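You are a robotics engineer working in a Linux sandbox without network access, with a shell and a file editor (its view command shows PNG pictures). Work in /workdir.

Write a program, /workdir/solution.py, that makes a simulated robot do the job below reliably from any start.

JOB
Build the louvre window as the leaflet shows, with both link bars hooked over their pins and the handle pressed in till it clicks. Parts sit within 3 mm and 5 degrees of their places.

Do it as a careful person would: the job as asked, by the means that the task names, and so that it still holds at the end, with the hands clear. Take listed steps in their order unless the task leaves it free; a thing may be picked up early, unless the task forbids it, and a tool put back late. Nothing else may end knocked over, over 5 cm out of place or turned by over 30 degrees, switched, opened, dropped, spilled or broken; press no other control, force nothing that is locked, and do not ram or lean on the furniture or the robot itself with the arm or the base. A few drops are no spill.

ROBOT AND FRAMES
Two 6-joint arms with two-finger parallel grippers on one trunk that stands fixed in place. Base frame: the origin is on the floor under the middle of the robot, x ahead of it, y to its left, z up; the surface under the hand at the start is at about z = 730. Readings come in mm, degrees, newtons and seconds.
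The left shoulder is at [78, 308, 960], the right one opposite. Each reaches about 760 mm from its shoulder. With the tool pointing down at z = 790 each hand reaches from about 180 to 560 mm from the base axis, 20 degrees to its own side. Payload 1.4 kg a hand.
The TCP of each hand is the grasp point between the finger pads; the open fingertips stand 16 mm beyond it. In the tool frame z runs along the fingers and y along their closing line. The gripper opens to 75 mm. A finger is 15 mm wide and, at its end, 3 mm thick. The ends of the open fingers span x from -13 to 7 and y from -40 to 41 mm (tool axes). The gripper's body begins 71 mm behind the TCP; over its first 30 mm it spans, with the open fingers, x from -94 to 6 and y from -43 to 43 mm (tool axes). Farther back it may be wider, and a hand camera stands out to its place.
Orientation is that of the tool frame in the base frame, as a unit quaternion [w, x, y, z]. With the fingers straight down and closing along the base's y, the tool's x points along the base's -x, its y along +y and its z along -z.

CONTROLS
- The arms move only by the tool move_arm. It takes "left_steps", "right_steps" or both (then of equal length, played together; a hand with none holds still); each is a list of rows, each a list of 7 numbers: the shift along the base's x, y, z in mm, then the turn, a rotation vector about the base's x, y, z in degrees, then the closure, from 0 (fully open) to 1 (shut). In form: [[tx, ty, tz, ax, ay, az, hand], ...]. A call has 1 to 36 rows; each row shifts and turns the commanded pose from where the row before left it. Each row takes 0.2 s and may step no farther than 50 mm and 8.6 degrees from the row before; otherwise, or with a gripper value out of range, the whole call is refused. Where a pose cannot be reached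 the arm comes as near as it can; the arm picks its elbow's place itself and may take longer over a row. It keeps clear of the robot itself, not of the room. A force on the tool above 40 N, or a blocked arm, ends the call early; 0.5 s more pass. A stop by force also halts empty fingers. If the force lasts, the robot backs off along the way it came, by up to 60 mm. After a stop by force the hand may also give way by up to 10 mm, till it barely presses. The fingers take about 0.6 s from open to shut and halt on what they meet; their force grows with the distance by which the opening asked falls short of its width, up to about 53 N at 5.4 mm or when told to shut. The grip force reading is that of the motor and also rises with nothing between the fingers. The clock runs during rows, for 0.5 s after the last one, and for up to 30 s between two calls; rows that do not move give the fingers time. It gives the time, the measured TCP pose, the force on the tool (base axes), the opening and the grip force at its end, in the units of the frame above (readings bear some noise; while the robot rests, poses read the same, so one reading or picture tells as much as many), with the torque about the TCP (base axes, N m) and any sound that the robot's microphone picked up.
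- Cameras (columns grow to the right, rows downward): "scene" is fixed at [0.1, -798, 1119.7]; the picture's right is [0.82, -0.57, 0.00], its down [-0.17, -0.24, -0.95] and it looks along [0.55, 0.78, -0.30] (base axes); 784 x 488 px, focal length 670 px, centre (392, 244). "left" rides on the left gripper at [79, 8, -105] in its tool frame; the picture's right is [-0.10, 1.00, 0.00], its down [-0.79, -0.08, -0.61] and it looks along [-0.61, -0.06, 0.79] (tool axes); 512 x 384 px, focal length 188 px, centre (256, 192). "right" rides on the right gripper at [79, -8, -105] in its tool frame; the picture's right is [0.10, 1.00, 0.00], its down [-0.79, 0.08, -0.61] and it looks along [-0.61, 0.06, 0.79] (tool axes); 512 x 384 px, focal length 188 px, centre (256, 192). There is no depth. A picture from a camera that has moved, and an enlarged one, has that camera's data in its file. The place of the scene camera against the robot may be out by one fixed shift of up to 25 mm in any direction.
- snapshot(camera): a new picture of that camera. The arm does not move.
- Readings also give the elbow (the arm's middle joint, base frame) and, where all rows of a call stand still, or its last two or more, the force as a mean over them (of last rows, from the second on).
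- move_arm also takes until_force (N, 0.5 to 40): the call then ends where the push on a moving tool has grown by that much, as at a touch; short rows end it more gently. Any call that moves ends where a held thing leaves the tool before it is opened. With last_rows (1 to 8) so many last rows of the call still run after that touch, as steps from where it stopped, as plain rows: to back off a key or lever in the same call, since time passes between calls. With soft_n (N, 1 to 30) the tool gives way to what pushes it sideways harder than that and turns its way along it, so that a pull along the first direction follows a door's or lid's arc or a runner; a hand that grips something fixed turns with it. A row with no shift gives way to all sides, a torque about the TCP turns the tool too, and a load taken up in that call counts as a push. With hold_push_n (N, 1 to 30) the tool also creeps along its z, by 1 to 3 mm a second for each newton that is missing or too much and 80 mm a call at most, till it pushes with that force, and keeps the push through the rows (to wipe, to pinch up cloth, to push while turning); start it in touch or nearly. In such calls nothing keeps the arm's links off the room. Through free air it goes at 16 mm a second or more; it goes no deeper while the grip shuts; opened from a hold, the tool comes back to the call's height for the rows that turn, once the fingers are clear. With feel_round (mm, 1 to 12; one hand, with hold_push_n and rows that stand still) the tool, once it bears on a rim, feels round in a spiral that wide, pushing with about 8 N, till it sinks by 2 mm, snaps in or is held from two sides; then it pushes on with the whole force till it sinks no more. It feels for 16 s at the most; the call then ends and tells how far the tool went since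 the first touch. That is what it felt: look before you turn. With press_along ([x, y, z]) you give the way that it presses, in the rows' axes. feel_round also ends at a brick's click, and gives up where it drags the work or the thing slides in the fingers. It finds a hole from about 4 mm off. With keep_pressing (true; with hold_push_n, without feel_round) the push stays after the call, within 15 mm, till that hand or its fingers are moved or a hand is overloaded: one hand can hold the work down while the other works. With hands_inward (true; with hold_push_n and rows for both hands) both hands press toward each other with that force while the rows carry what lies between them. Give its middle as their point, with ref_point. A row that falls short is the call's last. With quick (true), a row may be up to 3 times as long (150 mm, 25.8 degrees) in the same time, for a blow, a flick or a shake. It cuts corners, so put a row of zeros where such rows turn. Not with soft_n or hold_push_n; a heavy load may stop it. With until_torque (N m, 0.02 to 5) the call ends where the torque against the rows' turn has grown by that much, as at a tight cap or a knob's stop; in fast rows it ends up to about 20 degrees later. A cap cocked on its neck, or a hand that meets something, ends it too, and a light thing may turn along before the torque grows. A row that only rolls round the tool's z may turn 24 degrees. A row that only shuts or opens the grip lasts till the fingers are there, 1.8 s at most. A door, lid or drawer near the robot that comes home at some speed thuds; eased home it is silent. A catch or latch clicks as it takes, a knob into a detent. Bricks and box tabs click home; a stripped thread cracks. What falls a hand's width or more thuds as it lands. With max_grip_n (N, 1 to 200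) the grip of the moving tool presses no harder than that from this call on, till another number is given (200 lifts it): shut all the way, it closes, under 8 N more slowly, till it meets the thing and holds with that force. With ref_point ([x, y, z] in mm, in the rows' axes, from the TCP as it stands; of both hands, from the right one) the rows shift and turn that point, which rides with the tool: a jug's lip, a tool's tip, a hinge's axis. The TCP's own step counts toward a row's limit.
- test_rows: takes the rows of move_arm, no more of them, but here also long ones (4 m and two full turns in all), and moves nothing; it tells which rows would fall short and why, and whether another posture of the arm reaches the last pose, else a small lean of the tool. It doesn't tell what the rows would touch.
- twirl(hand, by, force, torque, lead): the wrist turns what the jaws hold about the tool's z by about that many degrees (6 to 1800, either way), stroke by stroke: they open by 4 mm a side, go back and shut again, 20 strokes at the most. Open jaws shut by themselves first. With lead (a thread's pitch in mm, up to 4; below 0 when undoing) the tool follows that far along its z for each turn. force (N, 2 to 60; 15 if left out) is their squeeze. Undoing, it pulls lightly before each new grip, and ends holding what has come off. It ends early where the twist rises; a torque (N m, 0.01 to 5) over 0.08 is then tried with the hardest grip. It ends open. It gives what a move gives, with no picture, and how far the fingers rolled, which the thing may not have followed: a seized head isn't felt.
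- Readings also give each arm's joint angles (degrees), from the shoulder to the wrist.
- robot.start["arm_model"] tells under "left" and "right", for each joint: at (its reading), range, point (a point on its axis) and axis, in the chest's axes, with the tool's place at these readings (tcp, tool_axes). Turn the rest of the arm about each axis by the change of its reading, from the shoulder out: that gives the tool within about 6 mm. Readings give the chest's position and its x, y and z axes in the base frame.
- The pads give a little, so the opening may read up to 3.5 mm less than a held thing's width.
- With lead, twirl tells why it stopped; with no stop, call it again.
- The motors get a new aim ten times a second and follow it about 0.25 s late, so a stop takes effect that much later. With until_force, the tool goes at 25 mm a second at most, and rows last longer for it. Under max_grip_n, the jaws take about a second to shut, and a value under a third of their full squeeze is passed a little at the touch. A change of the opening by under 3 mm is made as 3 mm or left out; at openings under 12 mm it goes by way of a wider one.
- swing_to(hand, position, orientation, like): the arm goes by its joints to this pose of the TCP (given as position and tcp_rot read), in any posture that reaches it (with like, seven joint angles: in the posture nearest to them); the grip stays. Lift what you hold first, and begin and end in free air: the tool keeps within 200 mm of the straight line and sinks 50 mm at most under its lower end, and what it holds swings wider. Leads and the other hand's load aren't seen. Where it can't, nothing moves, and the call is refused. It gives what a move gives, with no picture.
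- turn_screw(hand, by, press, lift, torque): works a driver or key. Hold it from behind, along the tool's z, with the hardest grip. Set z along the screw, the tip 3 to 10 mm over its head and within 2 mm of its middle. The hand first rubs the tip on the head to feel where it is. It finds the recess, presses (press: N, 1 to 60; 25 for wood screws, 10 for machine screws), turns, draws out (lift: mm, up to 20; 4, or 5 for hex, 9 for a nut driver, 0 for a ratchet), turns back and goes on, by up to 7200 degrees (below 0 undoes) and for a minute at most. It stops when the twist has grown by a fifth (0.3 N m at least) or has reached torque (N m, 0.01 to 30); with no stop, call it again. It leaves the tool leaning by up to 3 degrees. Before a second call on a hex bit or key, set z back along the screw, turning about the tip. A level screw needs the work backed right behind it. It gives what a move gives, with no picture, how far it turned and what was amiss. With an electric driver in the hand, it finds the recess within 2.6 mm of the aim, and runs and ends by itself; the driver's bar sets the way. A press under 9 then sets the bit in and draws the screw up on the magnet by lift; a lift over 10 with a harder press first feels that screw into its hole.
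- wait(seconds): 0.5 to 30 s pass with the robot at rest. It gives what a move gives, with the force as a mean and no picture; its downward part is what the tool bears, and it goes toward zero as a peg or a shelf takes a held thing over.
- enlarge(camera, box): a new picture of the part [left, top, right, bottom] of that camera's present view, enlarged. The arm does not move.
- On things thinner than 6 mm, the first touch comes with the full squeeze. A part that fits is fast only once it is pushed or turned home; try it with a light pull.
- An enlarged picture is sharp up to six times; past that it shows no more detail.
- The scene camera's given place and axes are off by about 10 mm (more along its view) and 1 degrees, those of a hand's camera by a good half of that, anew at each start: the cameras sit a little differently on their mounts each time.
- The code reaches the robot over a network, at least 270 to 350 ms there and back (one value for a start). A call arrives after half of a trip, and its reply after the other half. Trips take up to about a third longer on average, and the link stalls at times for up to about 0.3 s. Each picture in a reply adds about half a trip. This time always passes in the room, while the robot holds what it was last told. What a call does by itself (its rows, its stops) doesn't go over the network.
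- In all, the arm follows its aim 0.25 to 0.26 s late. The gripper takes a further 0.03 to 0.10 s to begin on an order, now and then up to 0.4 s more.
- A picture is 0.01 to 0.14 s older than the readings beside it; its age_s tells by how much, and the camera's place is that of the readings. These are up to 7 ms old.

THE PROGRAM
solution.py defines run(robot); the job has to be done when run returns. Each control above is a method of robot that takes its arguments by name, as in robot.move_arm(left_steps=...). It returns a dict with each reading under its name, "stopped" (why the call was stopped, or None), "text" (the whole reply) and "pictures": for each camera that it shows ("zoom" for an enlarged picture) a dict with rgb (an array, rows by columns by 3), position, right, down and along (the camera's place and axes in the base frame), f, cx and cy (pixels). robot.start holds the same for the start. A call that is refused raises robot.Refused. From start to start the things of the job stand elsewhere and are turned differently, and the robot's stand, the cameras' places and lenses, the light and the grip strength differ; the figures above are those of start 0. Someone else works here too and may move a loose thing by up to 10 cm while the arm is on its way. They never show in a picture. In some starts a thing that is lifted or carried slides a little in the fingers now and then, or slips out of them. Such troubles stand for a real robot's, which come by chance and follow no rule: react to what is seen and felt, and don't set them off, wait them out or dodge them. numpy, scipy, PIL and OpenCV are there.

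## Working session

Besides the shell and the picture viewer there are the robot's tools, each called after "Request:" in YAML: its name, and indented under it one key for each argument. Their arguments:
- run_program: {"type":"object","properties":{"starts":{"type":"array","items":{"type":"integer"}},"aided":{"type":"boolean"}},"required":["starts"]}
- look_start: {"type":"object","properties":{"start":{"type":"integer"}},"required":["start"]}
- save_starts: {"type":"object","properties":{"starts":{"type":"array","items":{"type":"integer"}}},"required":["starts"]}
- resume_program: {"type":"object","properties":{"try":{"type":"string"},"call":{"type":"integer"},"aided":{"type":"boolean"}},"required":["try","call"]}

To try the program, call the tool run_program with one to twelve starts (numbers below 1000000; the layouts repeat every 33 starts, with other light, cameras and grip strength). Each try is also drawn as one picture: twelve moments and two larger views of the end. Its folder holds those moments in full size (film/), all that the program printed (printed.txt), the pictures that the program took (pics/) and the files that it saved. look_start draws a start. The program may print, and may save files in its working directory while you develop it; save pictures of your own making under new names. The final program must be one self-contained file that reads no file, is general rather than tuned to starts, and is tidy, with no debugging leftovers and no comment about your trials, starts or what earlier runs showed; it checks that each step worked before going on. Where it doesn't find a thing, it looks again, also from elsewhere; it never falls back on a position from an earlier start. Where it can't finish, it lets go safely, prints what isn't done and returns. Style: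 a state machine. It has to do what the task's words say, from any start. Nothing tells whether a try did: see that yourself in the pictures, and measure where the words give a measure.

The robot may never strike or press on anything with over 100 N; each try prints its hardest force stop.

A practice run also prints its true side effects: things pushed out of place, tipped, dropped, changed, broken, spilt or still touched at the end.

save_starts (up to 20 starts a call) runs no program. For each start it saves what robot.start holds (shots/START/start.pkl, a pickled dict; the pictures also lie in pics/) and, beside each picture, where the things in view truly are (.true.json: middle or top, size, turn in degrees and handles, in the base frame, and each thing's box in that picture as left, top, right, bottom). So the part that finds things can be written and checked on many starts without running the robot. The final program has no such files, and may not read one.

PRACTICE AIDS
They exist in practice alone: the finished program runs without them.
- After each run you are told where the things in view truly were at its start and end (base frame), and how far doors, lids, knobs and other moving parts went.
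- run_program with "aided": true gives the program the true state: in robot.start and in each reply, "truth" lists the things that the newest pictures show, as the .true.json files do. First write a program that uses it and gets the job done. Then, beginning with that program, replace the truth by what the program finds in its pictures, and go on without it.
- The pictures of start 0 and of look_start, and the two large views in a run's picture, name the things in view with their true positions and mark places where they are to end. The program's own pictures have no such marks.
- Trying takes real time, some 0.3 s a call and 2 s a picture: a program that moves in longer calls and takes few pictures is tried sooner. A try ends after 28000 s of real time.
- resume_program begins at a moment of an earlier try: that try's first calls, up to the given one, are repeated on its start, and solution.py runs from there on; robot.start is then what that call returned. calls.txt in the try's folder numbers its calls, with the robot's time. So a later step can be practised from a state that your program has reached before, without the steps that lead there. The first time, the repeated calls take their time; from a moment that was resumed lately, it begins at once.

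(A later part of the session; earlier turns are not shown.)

```bash
cd /workdir; cat src/g_plans.py src/f_scene.py
```

```text
# ---------------------------------------------------------------- grasps and plans

FINGERTIP, BACK_OFF = 16.0, 48.0
HANDOVER_COST, DRAG_COST = 120.0, 300.0
SWAY = np.array([(x, y, 1.5, 0) for x in (-3.5, 3.5) for y in (-3.5, 3.5)])
PAD = np.array([0.0, 0.0, 9.0])
CLOSING = {"x": turn("z", 90) @ turn("x", 180), "y": turn("x", 180), "z": turn("x", 90)}
Pinch = collections.namedtuple("Pinch", "centre axis width angles beyond cost")


class Kind:
    """A kind of part: its shape, the turns that leave it the same, and the ways to hold it.

    A pinch has the pads close on a point along an axis, from several angles, with the tips so far beyond the point.
    The part comes out of its rack by lift. It is measured at rise above its seat, and its tips begin to go in at
    entry above it; it is pressed home with one of the forces (N) after the other. Its twins are poses that look much
    like it.
    """

    def __init__(self, name, shape, symmetries, pinches, lift, rise, entry, tips, forces=(7, 12), twins=()):
        self.name, self.shape, self.symmetries = name, shape, np.reshape(symmetries, (-1, 4, 4))
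        self.lift, self.rise, self.entry, self.tips = lift, rise, entry, np.array(tips, float)
        self.forces, self.twins = forces, twins
        rows = [(S @ shift(*pinch.centre) @ CLOSING[pinch.axis] @ turn("y", angle) @ turn("z", flip)
                 @ shift(0, 0, pinch.beyond - FINGERTIP), pinch.width, pinch.cost)
                for pinch in pinches for S in self.symmetries for angle in pinch.angles for flip in (0, 180)]
        grasps, widths, costs = map(np.array, zip(*rows))
        keep = np.zeros(len(rows), bool)
        keep[np.unique(grasps.round(2).reshape(-1, 16) + 0.0, axis=0, return_index=True)[1]] = True
        keep &= Thing(shape, np.eye(4)).clearance(carry(grasps, hand_balls(widths + 2))) > 0
        self.grasps, self.widths, self.costs = grasps[keep], widths[keep], costs[keep]

    def pairs(self):
        """For each two grasps, the cost of having both on the part at once."""
        return np.array([self.beside(grasp) for grasp in self.grasps])

    def beside(self, grasp):
        """For each grasp, the cost of taking it while another hand has this one."""
        room = hand_room(carry(inv(grasp) @ self.grasps, hand_balls(self.widths + 16)))
        facing = self.grasps[:, :3, 2] @ grasp[:3, 2]
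        return np.where((room > 3) & (facing < 0.55), 8 * np.maximum(14 - room, 0) + 20 * np.maximum(facing, 0), np.inf)


@functools.cache
def hand_field():
    """Distances from a hand with any opening up to 50 mm, on a grid of 4 mm in the tool's axes."""
    balls = hand_balls(np.array([8, 30, 50])).reshape(-1, 4)
    points = block(*(np.arange(-a, b, 4) for a, b in ((140, 148), (100, 104), (240, 60))))
    return np.concatenate([(cdist(some, balls[:, :3]) - balls[:, 3]).min(1)
                           for some in np.array_split(points, 40)]).reshape(72, 51, 75)


def hand_room(balls):
    """The least distance from a hand to each set of balls, which are given in its tool's axes."""
    cells = np.clip(((balls[..., :3] + [140, 100, 240]) / 4).round().astype(int), 0, [71, 50, 74])
    outside = norm(balls[..., :3] + [140, 100, 240] - 4 * cells)
    return (np.hypot(hand_field()[cells[..., 0], cells[..., 1], cells[..., 2]].clip(0), outside) - balls[..., 3]).min(-1)


AROUND, ABOVE = range(0, 360, 15), range(-60, 61, 12)
CLIPS = Kind("clip", CLIP, np.eye(4), [
    Pinch((0, 0, 36), "x", 32.5, AROUND, 7, 0), Pinch((0, 0, 27), "x", 32.5, AROUND, 7, 12),
    Pinch((0, 0, 44), "x", 32.5, AROUND, 7, 12),
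    Pinch((-1, 0, PIN_Z), "x", 30.5, AROUND, 7, 25), Pinch((-7, 0, 60), "x", 19, AROUND, 7, 25),
    Pinch((-7, 0, 5), "x", 19, AROUND, 7, 25),
    Pinch((-7, 0, 77), "y", 12, range(-108, 109, 12), 9, 0), Pinch((10, 0, 34), "y", 16, range(0, 360, 30), 7, 10),
    Pinch((-7, 0, 6), "y", 12, range(135, 286, 15), 7, 10)], lift=30, rise=58, entry=26, tips=[(12, 0, 14)],
    twins=[shift(x, 0, 45) @ turn(axis, 180) @ shift(-x, 0, -45) for axis, x in (("x", 0), ("y", -7), ("z", -7))])
SLATS = Kind("slat", SLAT, [turn("z", a) @ shift(0, 0, 50) @ turn("x", b) @ shift(0, 0, -50) for a in (0, 180) for b in (0, 180)], [
    Pinch((0, 0, 82), "y", 5, ABOVE, 14, 0), Pinch((35, 0, 82), "y", 5, ABOVE, 14, 25),
    Pinch((70, 0, 82), "y", 5, ABOVE, 14, 70), Pinch((86, 0, 50), "y", 5, (-120, -90, -60, 60, 90, 120), 14, 80)],
    lift=50, rise=108, entry=86, tips=[(-105, 0, 0), (105, 0, 0)])
BARS = Kind("link bar", BAR, turn("z", [0, 180]), [
    Pinch((44, 0, 16), "y", 4, ABOVE, 7, 0), Pinch((32, 0, 16), "y", 4, ABOVE, 7, 5), Pinch((56, 0, 16), "y", 4, ABOVE, 7, 12),
    Pinch((0, 0, 14), "y", 4, range(0, 360, 30), 7, 0), Pinch((0, 0, 12), "z", 24, range(-30, 211, 30), 2, 30)],
    lift=25, rise=46, entry=19, tips=[(-SOCKET_PITCH, 0, 0), (SOCKET_PITCH, 0, 0)])
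HANDLES = Kind("handle", HANDLE, turn("z", np.arange(0, 360, 20)), [
    Pinch((0, 0, 62), "y", 17, range(0, 121, 15), 9, 0), Pinch((0, 0, 20), "y", 8, (90, 120, 150, 180), 5, 20)],
    lift=28, rise=36, entry=BUSH_TOP - HANDLE_Z, tips=[(0, 0, 0)], forces=(22, 28, 34, 34))

Step = collections.namedtuple("Step", "kind seat name")
STEPS = (
    [Step(CLIPS, shift(side * JAMB, y, 5) @ turn("z", 90 - 90 * side), f"a clip in the jamb {word} the bush")
     for side, word in ((-1, "without"), (1, "with")) for y in (SOCKET_PITCH, 0, -SOCKET_PITCH)]
    + [Step(SLATS, shift(0, y, 9), "a slat") for y in (SOCKET_PITCH, 0, -SOCKET_PITCH)]
    + [Step(BARS, shift(side * BAR_X, 0, PIN_Z + 8 - NOTCH_TOP) @ turn("z", 90), "a link bar") for side in (-1, 1)]
    + [Step(HANDLES, shift(*BUSH, HANDLE_Z), "the handle")])
Pick = collections.namedtuple("Pick", "cost arm part grasp width opening")
Drag = collections.namedtuple("Drag", "cost arm part tool motion")


class Planner(Scene):
    """Chooses grasps, and the hands that a part goes through on the way to its seat."""

    def strain(self, arm, q):
        """The cost of postures near the joints' limits; the first axis runs over the poses of one movement."""
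        return np.nan_to_num(70 * np.exp(-arm.room(q).min(0) / 6), nan=np.inf)

    def placings(self, arm, step, grasps, widths):
        """The cost of seating the part with each grasp, in each of its equal poses."""
        seats = self.frame.T @ step.seat @ step.kind.symmetries
        tools, widths = seats @ grasps[:, None], np.repeat(widths[:, None], len(seats), 1)
        lean = np.degrees(np.arccos(np.clip(-tools[..., 2, 2], -1, 1)))
        lifts = shift(0, 0, np.array([0, 0.5, 1]) * step.kind.rise)[:, None, None]
        q = arm.ik(np.concatenate([lifts @ tools, [tools @ shift(0, 0, -35)]]), margin=0)
        costs = self.strain(arm, q) + lean ** 2 / 40 + np.where(lean > 66, np.inf, 0)
        if step.kind is CLIPS:
            costs += 15 * (grasps[:, 0, 0] < 0)[:, None]
        if step.kind is HANDLES:
            costs[costs > np.sort(costs, 1)[:, 1:2]] = np.inf
        open_ = np.isfinite(costs)
        q = q[:, open_]
        balls = arm.balls(q, widths[open_] + 10)
        pressing = q[0] + arm.yielding(q[0], -step.kind.forces[-2] * UP, arm.fk(q[0])[..., :3, 3])
        room = np.min([self.clearance(balls, most=6).min(0), arm.own_room(q, balls).min(0), 3 * arm.room(pressing),
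                       arm.own_room(pressing, arm.balls(pressing, widths[open_])) - 3], 0)
        costs[open_] += np.where(room > 0.5, 6 * np.maximum(6 - room, 0), np.inf)
        costs[open_] += 8 * np.maximum(np.abs(pressing - q[0]).max(1) - 11, 0)
        return costs

    def prospects(self, step):
        """For each arm and grasp, the cost of getting the part seated from there, with up to three handovers."""
        kind = step.kind
        values = {arm: self.placings(arm, step, kind.grasps, kind.widths).min(1) + kind.costs for arm in self.arms}
        for _ in range(3):
            values = {arm: np.minimum(values[arm], HANDOVER_COST + kind.costs + (kind.pairs + values[self.other(arm)]).min(1))
                      for arm in self.arms}
        return values

    def pickings(self, arm, kind, part, values):
        """The best way for the arm to pick the part up, given what each grasp is worth afterwards; or None."""
        index, roll, lift = grid(np.flatnonzero(np.isfinite(values)), (-8, 0, 8), (0, 2, 4))
        index = index.astype(int)
        tools = shift(0, 0, lift) @ part.T @ kind.grasps[index] @ shift(0, 0, 9) @ turn("x", roll) @ shift(0, 0, -9)
        away = [tools @ shift(0, 0, -back) for back in (0, 14, BACK_OFF)]
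        q = arm.ik(np.array([*away, shift(0, 0, kind.lift) @ tools]), margin=0)
        costs = values[index] + self.strain(arm, q) + 30 * (1 + tools[:, 2, 2]) + 1.2 * np.abs(roll) + 9 * lift
        costs += self.random.uniform(0, 25 * part.failures, len(costs))
        best = np.flatnonzero(np.isfinite(costs) & (tools[:, 2, 2] < 0))
        best = best[np.argsort(costs[best])[:500]]
        index, tools, q, costs = index[best], tools[best], q[:, best], costs[best]
        widths, soft, picks = kind.widths[index], self.loose(CLIP), []
        for margin, cost in ((12, 0), (7, 12), (4, 35)) if len(best) else ():
            balls = arm.balls(q[[0, 0, 1, 2]], widths + 2 * margin * np.array([[0], [1], [1], [1]]))
            hard = self.clearance(balls, [part, *soft], 0).min(0)
            beside = self.apart(balls[1] + SWAY[:, None, None], [part, *soft], 0).min(0)
            others = np.min([np.full(len(best), 30)] + [thing.clearance(balls, 4).min(0) for thing in soft if thing is not part], 0)
            total = costs + cost - 28 * beside + 14 * np.maximum(4 - others, 0)
            total[(hard < -1.2) | (others < -2.5) | (arm.own_room(q[[0, 0, 1, 2]], balls).min(0) < 0)] = np.inf
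            k = total.argmin()
            if np.isfinite(total[k]):
                picks.append(Pick(total[k], arm, part, inv(part.T) @ tools[k], widths[k], widths[k] + 2 * margin))
        return min(picks, key=lambda pick: pick.cost, default=None)

    def burden(self, part):
        """The cost of taking a part that others lie on, or that was hard to make out or to pick."""
        raised = np.array([part.balls + [0, 0, h, 0] for h in (0, 6, 14, 24)])
        rooms = [thing.clearance(raised) for thing in self.loose(CLIP) if thing is not part]
        covered = sum(room[1:].min() < min(room[0] - 1.5, -1) for room in rooms)
        return 150 * covered + 400 * max(SURE + 0.08 - part.merit, 0) + 60 * part.failures

    def choose(self, step, parts):
        """The best pick for a step among these parts, or a drag that makes a better one possible; or None."""
        def cost(plan):
            return plan.cost + self.burden(plan.part) if plan else np.inf

        values, pairs = self.prospects(step), list(itertools.product(self.arms, parts))
        plans = [self.pickings(arm, step.kind, part, values[arm]) for arm, part in pairs]
        dbg.log("picks", [(p.arm.side, p.part.centre.round(), int(p.cost), int(self.burden(p.part))) for p in plans if p])  #DEV
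        if step.kind is not SLATS and all(not plan or plan.cost > values[plan.arm].min() + DRAG_COST for plan in plans):
            plans += [self.plan_drag(arm, step.kind, part, values[arm]) for arm, part in pairs]
            dbg.log("drags", [(p.arm.side, p.part.centre.round(), int(p.cost), gap(p.motion @ p.tool, p.tool)[[0, 1, 5]]) for p in plans[len(pairs):] if p])  #DEV
        return min(plans, key=cost, default=None)

    def comfort(self, arm, balls, skip):
        """The cost of leaving a part's balls at places where they are hemmed in or hard to reach."""
        x, y, _ = np.moveaxis(balls[..., :3].mean(-2), -1, 0)
        far = np.hypot(x - arm.base()[0, 3], y - arm.base()[1, 3]) - 480
        return 4 * (35 - self.apart(balls, skip, 35)) + np.maximum([far, 300 - x, (-400 - y) / 2], 0).sum(0)

    def hardship(self, arm, kind, part, values, motions):
        """Roughly what it would cost to pick a part up after each of these motions over the table."""
        tools = part.T @ kind.grasps
        index = np.flatnonzero((tools[:, 2, 2] < -0.75) & (np.abs(tools[:, 2, 1]) < 0.3))
        tools = shift(0, 0, 8) @ motions[:, None] @ tools[index]
        costs = values[index] + self.strain(arm, arm.ik(np.array([tools, tools @ shift(0, 0, -BACK_OFF)])))
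        near = np.nonzero(np.isfinite(costs))
        costs[near] += 25 * (6 - self.apart(carry(tools[near], hand_balls(kind.widths[index[near[1]]] + 20)[:, ::3]), [part], 6))
        return costs.min(1, initial=700)

    def drags(self, arm, kind, part, values):
        """Paths along which a part can be dragged, and what each costs till the part is picked up, with more drags or none."""
        x, y, spin = grid(np.arange(-175, 176, 25), np.arange(-175, 176, 25), np.arange(-75, 76, 25))
        steps, marks = np.c_[x, y, 0 * x, np.outer(spin, UP)], np.c_[x, y, spin]
        paths = nudge(np.eye(4), np.multiply.outer(np.linspace(0, 1, 9), steps), part.centre)
        swept = carry(paths[1:], part.balls[::len(part.balls) // 40 + 1] + [0, 0, 1.5, 0])
        bumps = 40 * np.maximum(-self.apart(swept, [part, *self.loose(CLIP)], 1), 0)
        places = 0.4 * self.comfort(arm, swept[-1], [part]) + bumps[-1]
        direct = later = places + self.hardship(arm, kind, part, values, paths[-1])
        hops = cdist(marks, marks)
        hops = np.where(hops < 40, 0.25 * hops + 0.2 * places, np.inf)
        for _ in range(12):
            later = np.minimum(later, (hops + later).min(1))
        costs = np.minimum(direct, later + DRAG_COST / 2) + bumps.max(0) + 0.3 * norm(marks * [1, 1, 1.5])
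        return paths[:, norm(marks) > 0], costs[norm(marks) > 0]

    def plan_drag(self, arm, kind, part, values, count=12000):
        """The best way to drag and turn a part into the open, with the shut fingertips on top of it; or None."""
        balls = part.balls[self.random.integers(len(part.balls), size=count)]
        fingers = np.c_[self.random.normal(size=(count, 2)) * self.random.uniform(0, 1.5, (count, 1)), -np.ones(count)]
        tools = heading(fingers, self.random.normal(size=(count, 3)), balls[:, :3] + balls[:, 3:] * UP) @ shift(0, 0, -FINGERTIP)
        q = arm.ik(shift(0, 0, [[35], [3]]) @ tools)
        able = np.flatnonzero(np.isfinite(q[..., 0]).all(0))[:1000]
        hand = arm.balls(q[:, able], 0.0)
        able = able[np.minimum(self.clearance(hand, [part, *self.loose(CLIP)], 3) - 2, self.apart(hand, most=1)).min(0) > 0]
        if not len(able):
            return None
        paths, efforts = self.drags(arm, kind, part, values)
        efforts += self.random.uniform(0, 30 * part.failures, len(efforts))
        some, able = np.argsort(efforts)[(600 * self.random.random(count) ** 3).astype(int)], self.random.choice(able, count)
        paths, tools = paths[::2, some], tools[able]
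        q = arm.ik(shift(0, 0, 3) @ paths @ tools)
        costs = efforts[some] + self.strain(arm, q) + 80 * (1 + tools[:, 2, 2]) + norm(balls[able, :3] - part.centre)
< truncated lines 227-357 >
...   yield

    # -- the frame

    def match_frame(self, view, seeds):
        """The frame as one picture shows it, allowing for a camera that is some degrees off; sets the view's pose."""
        light = view.unblocked(np.log(cv2.GaussianBlur(view.image[..., 2], (0, 0), 1.2) + 12))

        def score(poses):
            bright, dark = np.split(view.probe(light, poses, FRAME_MARKS), 2, axis=1)
            contrast = np.clip(np.nan_to_num(bright - dark), -0.2, 0.35 * FRAME_WEIGHTS ** 0.7) @ FRAME_WEIGHTS ** 0.7
            tilt = np.degrees(norm(poses[:, :2, 2]))
            sunk = put(inv(poses), view.eye)[:, 2] - (view.eye[2] - TABLE)
            return contrast - (tilt / 5) ** 2 - (sunk / 20) ** 2

        poses, scores = seeds, score(seeds)
        for count, reach in ((150, 14), (30, 7)):
            poses = distinct(poses, scores, count, reach)
            poses, scores = hunt(score, [view], FRAME, poses, reach, [40, 40, 30, 8, 8, 8], self.random, keep=20)
        trials = []
        for T in distinct(poses, scores, 3, 15):
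            rate = Outline(view, Thing(FRAME, T)).rater(1.3)
            poses, scores = hunt(lambda poses: 10 * score(poses) + rate(poses), [view], FRAME, np.array([T] * 12),
                                 6, [20, 20, 20, 4, 4, 4], self.random, width=20, keep=4)
            trials.append((scores[0], poses[0]))
        T = max(trials, key=lambda trial: trial[0])[1]
        level = levelled(T)
        view.T = level @ inv(T) @ view.T
        adjust([view], [Thing(FRAME, level)], [Belief(view, [15, 15, 15, 3, 3, 3])], (2, 2, 2, 1.5))
        dbg.log("match", [int(t[0]) for t in trials])  #DEV
        return level

    def find_frame(self, view):
        """Looks for the frame anywhere in front of the robot; the brass bush tells which way round it lies.

        Returns its pose, either way round, or None.
        """
        view.T = view.arm.camera(view.motors)
        x, y, yaw = grid(np.arange(-180, 181, 12), np.arange(-240, 241, 12), np.arange(0, 180, 5))
        frame = Thing(FRAME, self.match_frame(view, shift(WORKPLACE[0] + x, WORKPLACE[1] + y, TABLE) @ turn("z", yaw)))
        share, length = support(adjust([view], [frame], [], (2,)))
        spots = [put(frame.T @ turn("z", yaw), rod("z", BUSH, [(FRAME_TOP + 5, 5)], 8)) for yaw in (0, 180)]
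        colours = [sample(view.image, view.pixels(spot)).mean(0) + 5 for spot in spots]
        brass = [np.log(green / blue) for _, green, blue in colours]
        dbg.log("frame", share, length, brass, frame.T[:3, 3])  #DEV
        if share < 0.62 or length < 950:
            return None
        if abs(brass[0] - brass[1]) > 0.3 and view.shows(spots[np.argmax(brass)]).all():
            self.frame = Thing(FRAME, frame.T @ turn("z", 180 * np.argmax(brass)))
            self.frame.merit = 1.0
            self.things.append(self.frame)
        return frame.T

    def orient(self, view, landmarks, rough=False):
        """Sets a view's pose by things whose places are known, and returns their outlines.

        A rough search, for the frame, allows for a camera that is some centimetres off.
        """
        view.T = view.arm.camera(view.motors)
        if rough:
            slips = self.random.normal(size=(6000, 6)) * [15, 15, 12, 4, 4, 4]
            view.T = self.frame.T @ inv(self.match_frame(view, nudge(self.frame.T, slips, view.eye))) @ view.T
        return register(view, landmarks, (2 if rough else 4) * CAMERA_DOUBT, self.random, self.solids())

    def sight(self, view, landmark, rough=False):
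        """Calibrates with a view of a landmark; tells whether the landmark was seen well enough for that."""
        outlines = self.orient(view, [landmark], rough)
        share, length = support(outlines)
        dbg.log("sight", view.arm.side, view.n, "%.2f %d" % (share, length), gap(view.T, view.arm.camera(view.motors)))  #DEV
        if share < 0.6 or length < 4.5 * landmark.shape.radius:
            return False
        self.calibration.add(outlines[0])
        self.calibration.solve()
        return True

    def sight_fingers(self, arm):
        """Finds how the camera sits on the hand from a picture of the open fingers."""
        tips = Thing(fingertips(arm.opening), np.eye(4))
        view = self.look(arm, put(arm.tool, np.vstack(tips.shape.solids)))
        view.T, view.blocked[:] = arm.mount(), 9999
        rate = Outline(view, tips).rater(1.5)
        poses, _ = hunt(rate, [view], tips.shape, np.array([tips.T] * 10), 2.5, [3, 3, 4, 0.4, 0.4, 0.4], self.random)
        view.T = inv(poses[0]) @ view.T
        outlines = adjust([view], [tips], [Belief(view, [2, 2, 2, 0.3, 0.3, 0.3])], (1, 1, 0.7, 0.7))
        dbg.log("fingers", arm.side, support(outlines), gap(view.T, arm.mount()))  #DEV
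        if support(outlines)[0] > 0.7:
            self.calibration.add(outlines[0], on_hand=True)
            self.calibration.solve()

    def locate_frame(self):
        """Finds the frame, and calibrates both arms by seeing it in many postures."""
        def wish(arm, points, distances, x, y):
            earlier = np.array([arm.q] + [sighting[0] for sighting in self.calibration.sightings[arm]])
            return points, distances, lambda directions, q: (220 * norm(directions - unit([x, -y * arm.sign, 0.85]))
                                                             - 2 * np.minimum(cdist(q, earlier).min(1), 85) * bool(self.frame))

        points = WORKPLACE + block((-170, 170), (-200, 200), [0])
        for lean in [(-0.1, 0.45), (0.1, 0.7), (-0.4, 0.45), (0, 0.2)] * 3:
            distances = (300, 400) if self.frame else (380, 460)
            self.visit({arm: wish(arm, points, distances, *lean) for arm in (self.right, self.left)})
            views = [self.look(arm) for arm in (self.right, self.left)]
            self.wide_views += views
            for view in views:
                T = self.frame.T if self.frame else self.find_frame(view)
                if T is not None:
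                    points = put(T, block((-140, 140), (-140, 140), [FRAME_TOP]))
            if self.frame:
                for view in views:
                    self.sight(view, self.frame, rough=True) or self.sight(view, self.frame, rough=True)
                if min(map(len, self.calibration.sightings.values())) >= 4:
                    return
        raise Setback("the frame can't be seen well enough")

    # -- the parts

    def refresh(self, views):
        for view in views:
            view.T = view.arm.camera(view.motors)
        return views

    def find_standing(self, views, shape, xs, ys, yaws, limit, least, widths, height=0.0, doubt=FLAT_DOUBT):
        """Things that stand upright, at about a known height, anywhere in a part of the table."""
        x, y, yaw = grid(xs, ys, yaws)
        seeds = shift(x, y, TABLE + height) @ turn("z", yaw)
        merit = tint(views, shape.colour, seeds, shape.spots)
        seeds = seeds[np.argsort(-merit)[:8000]]
        for thing in self.solids():
            seeds = seeds[thing.distance(put(seeds, shape.spots[::3])).min(1, initial=9) > 0]

        def prior(poses):
            return -((poses[:, 2, 3] - TABLE - height) / 25) ** 2 - 3 * (1 - poses[:, 2, 2])

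        found = search(views, shape, seeds, doubt, widths, limit, least, self.random, prior)
        dbg.log("standing", shape.colour, [(gap(t.T, shift(0, 0, 0)), round(float(t.score), 2)) for t in found])  #DEV
        return found

    def find_racked(self, views, shape, low, high, limit):
        """Slats or bars that stand on edge in their rack, in a part of the table."""
        found = self.find_standing(views, shape, np.arange(low[0], high[0], 12), np.arange(low[1], high[1], 4),
                                   np.arange(-21, 22, 3), limit, 0.1, (4, 3, 1.5), 6.0, [15, 15, 2, 0.01, 0.01, 5])
        for part in found:
            refit(views, part, IN_RACK * [4, 0.4, 0.5, 0.3, 0.3, 0.5], self.random, part.T[:3, :3])
        return found

    def confirm(self, views, parts, doubt):
        """Fits the parts' edges to the views; returns those that the views bear out, each with its merit."""
        beliefs = [Belief(view, CAMERA_DOUBT) for view in views] + [Belief(part, doubt) for part in parts]
        outlines = adjust(views, parts, beliefs, (2, 2, 1.5, 1.5), self.solids())
        for part in parts:
            share, length = support(outlines, part)
            part.merit = share * min(1, length / (6 * part.shape.radius))
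            dbg.log("stray", part.centre, "%.2f %.2f %d" % (part.score, share, length), part.T[2, :3])  #DEV
        dbg.fit("strays", outlines, None, None)  #DEV
        return [part for part in parts if part.merit > 0.4]

    def find_strays(self, views, shape, low, high, limit):
        """Parts that lie any way up in a part of the table; they replace those that were known there."""
        old = [part for part in self.loose(shape) if (low < part.centre[:2]).all() and (part.centre[:2] < high).all()]
        self.things = [thing for thing in self.things if thing not in old]
        found = self.confirm(views, self.find_racked(views, shape, low, high, limit), IN_RACK) if shape in RACKS else []
        if len(found) < max(len(old), 1):
            known = [thing for thing in self.solids() if thing.shape.colour in (shape.colour, "pale") or thing.shape is PLATFORM]
            rest = [view.without(known + found) for view in views]
            if shape.colour == "dark":
                seeds, widths = tumbled(rest, shape, low, high, self.solids(), self.random), (3, 1.5)
            else:
                seeds, widths = strewn(shape, low, high, self.random), (5, 2.5, 1.2)
            strays = search(rest, shape, seeds, [10, 10, 8, 20, 20, 20], widths, limit + 1 - len(found), 0.45, self.random,
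                            lambda poses: resting(shape, poses), by_colour=shape is not BAR)
            found += self.confirm(views, strays, [3, 3, 3, 8, 8, 8])
        for part, earlier in itertools.product(found, old):
            if norm(earlier.centre - part.centre) < 25:
                part.merit, part.failures = max(part.merit, min(earlier.merit + 0.12, SURE)), earlier.failures
        self.things += sorted(found, key=lambda part: -part.merit)[:limit]

    def find_tray(self, views):
        """The tray, that way round which the pictures bear out best; the sights of it calibrate the arm."""
        trials = []
        for yaws in (np.arange(-90, 90, 10), np.arange(90, 270, 10)):
            for tray in self.find_standing(self.refresh(views), TRAY, np.arange(260, 640, 14), np.arange(-450, 0, 14),
                                           yaws, 1, 0.15, (5, 2)):
                beliefs = [Belief(view, 2 * CAMERA_DOUBT) for view in self.refresh(views)] + [Belief(tray, FLAT_DOUBT)]
                for _ in range(2):
                    for view in views:
                        self.orient(view, [tray])
                    outlines = adjust(views, [tray], beliefs, (5, 5, 3, 3, 2, 1.5), self.solids())
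                trials.append((support(outlines)[0], tray))
        dbg.log("tray", [round(float(t[0]), 2) for t in trials])  #DEV
        share, tray = max(trials, key=lambda trial: trial[0], default=(0, None))
        if share > 0.5:
            self.things.append(tray)
            for view in views:
                self.sight(view, tray)
            self.find_handle(self.refresh(views), tray)

    def find_handle(self, views, tray):
        """The handle, where it stands in the tray's boss."""
        stand = tray.T @ shift(*BOSS, 6)
        seeds = nudge(stand, self.random.normal(size=(300, 6)) * [1, 1, 1, 4, 4, 0])
        for handle in search(views, HANDLE, seeds, [2, 2, 1, 4, 4, 0.1], (2.5, 1.2), 1, 0.3, self.random,
                             lambda poses: -np.sum((gap(poses, stand) / [10, 10, 10, 30, 30, 99]) ** 2, -1)):
            dbg.log("handle", gap(handle.T, stand), handle.score)  #DEV
            handle.merit = 1.0
            self.things.append(handle)

    def survey(self):
        """Looks over the table on both sides of the frame and notes all that is on it."""
        near, far = block((170, 480), (-540, -40), [TABLE + 15]), block((440, 780), (-520, -60), [TABLE + 15])
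        rack = block((260, 620), (110, 470), [TABLE + 70])
        views = {arm: [] for arm in self.arms}
        for _ in self.tour({self.right: near, self.left: rack}, (340, 420), 3):
            for arm, points in ((self.right, near), (self.left, rack)):
                self.wide_views.append(self.look(arm))
                self.sight(self.wide_views[-1], self.frame)
                views[arm].append(self.look(arm, points))
            views[self.right].append(self.look(self.right, far))
        self.things += self.find_standing(self.refresh(self.wide_views), LEAFLET, np.arange(460, 860, 25),
                                          np.arange(-900, 400, 25), np.arange(-16, 17, 8), 2, 0.33, (14, 6),
                                          doubt=FLAT_DOUBT * [2, 2, 1, 1, 1, 1])
        self.unknown.shape = LOW_THINGS
        for _ in self.tour({self.right: far}, (290, 380), 2):
            views[self.right].append(self.look(self.right, far))
        self.things.remove(self.unknown)
        self.find_tray(views[self.right])
        for arm, shape, y, count in ((self.left, SLAT, 0, 3), (self.right, BAR, -580, 2)):
            for part in self.find_racked(self.refresh(views[arm]), shape, (260, y), (640, y + 580), count):
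                part.merit = 1.0
                self.things += [part, Thing(RACKS[shape], levelled(part.T))]
        self.find_strays(views[self.right], CLIP, np.array([180, -580]), np.array([800, 20]), 6)

    def inspect(self, shape, centre, reach, limit):
        """Looks from three sides for parts of a shape around a point on the table."""
        arm = self.left if centre[1] > 60 else self.right
        points = block((-reach, reach), (-reach, reach), [0]) + [*centre[:2], TABLE + 15]
        views = [self.look(arm, points) for _ in self.tour({arm: points}, (130 + reach, 210 + reach), 3)]
        self.find_strays(views, shape, centre[:2] - reach, centre[:2] + reach, limit)

    def relocate_frame(self):
        """Finds the frame again after it has been moved, with all that is seated in it."""
        points = put(self.frame.T, block((-200, 200), (-200, 200), [FRAME_TOP]))
        x, y, yaw = grid(np.arange(-120, 121, 8), np.arange(-120, 121, 8), np.arange(-40, 41, 4))
        for arm in self.arms:
            for _ in self.tour({arm: points}, (380, 460), 2):
                view = self.look(arm)
                level = self.match_frame(view, self.frame.T @ shift(x, y, 0) @ turn("z", yaw))
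                T = arm.camera(arm.motors) @ inv(view.T) @ level
                if support(adjust([view], [Thing(FRAME, level)], [], (2,)))[0] > 0.5:
                    self.move_frame(levelled(T))
                    self.frame.merit = 1.0
                    return
        raise Setback("the frame can't be found again")
```

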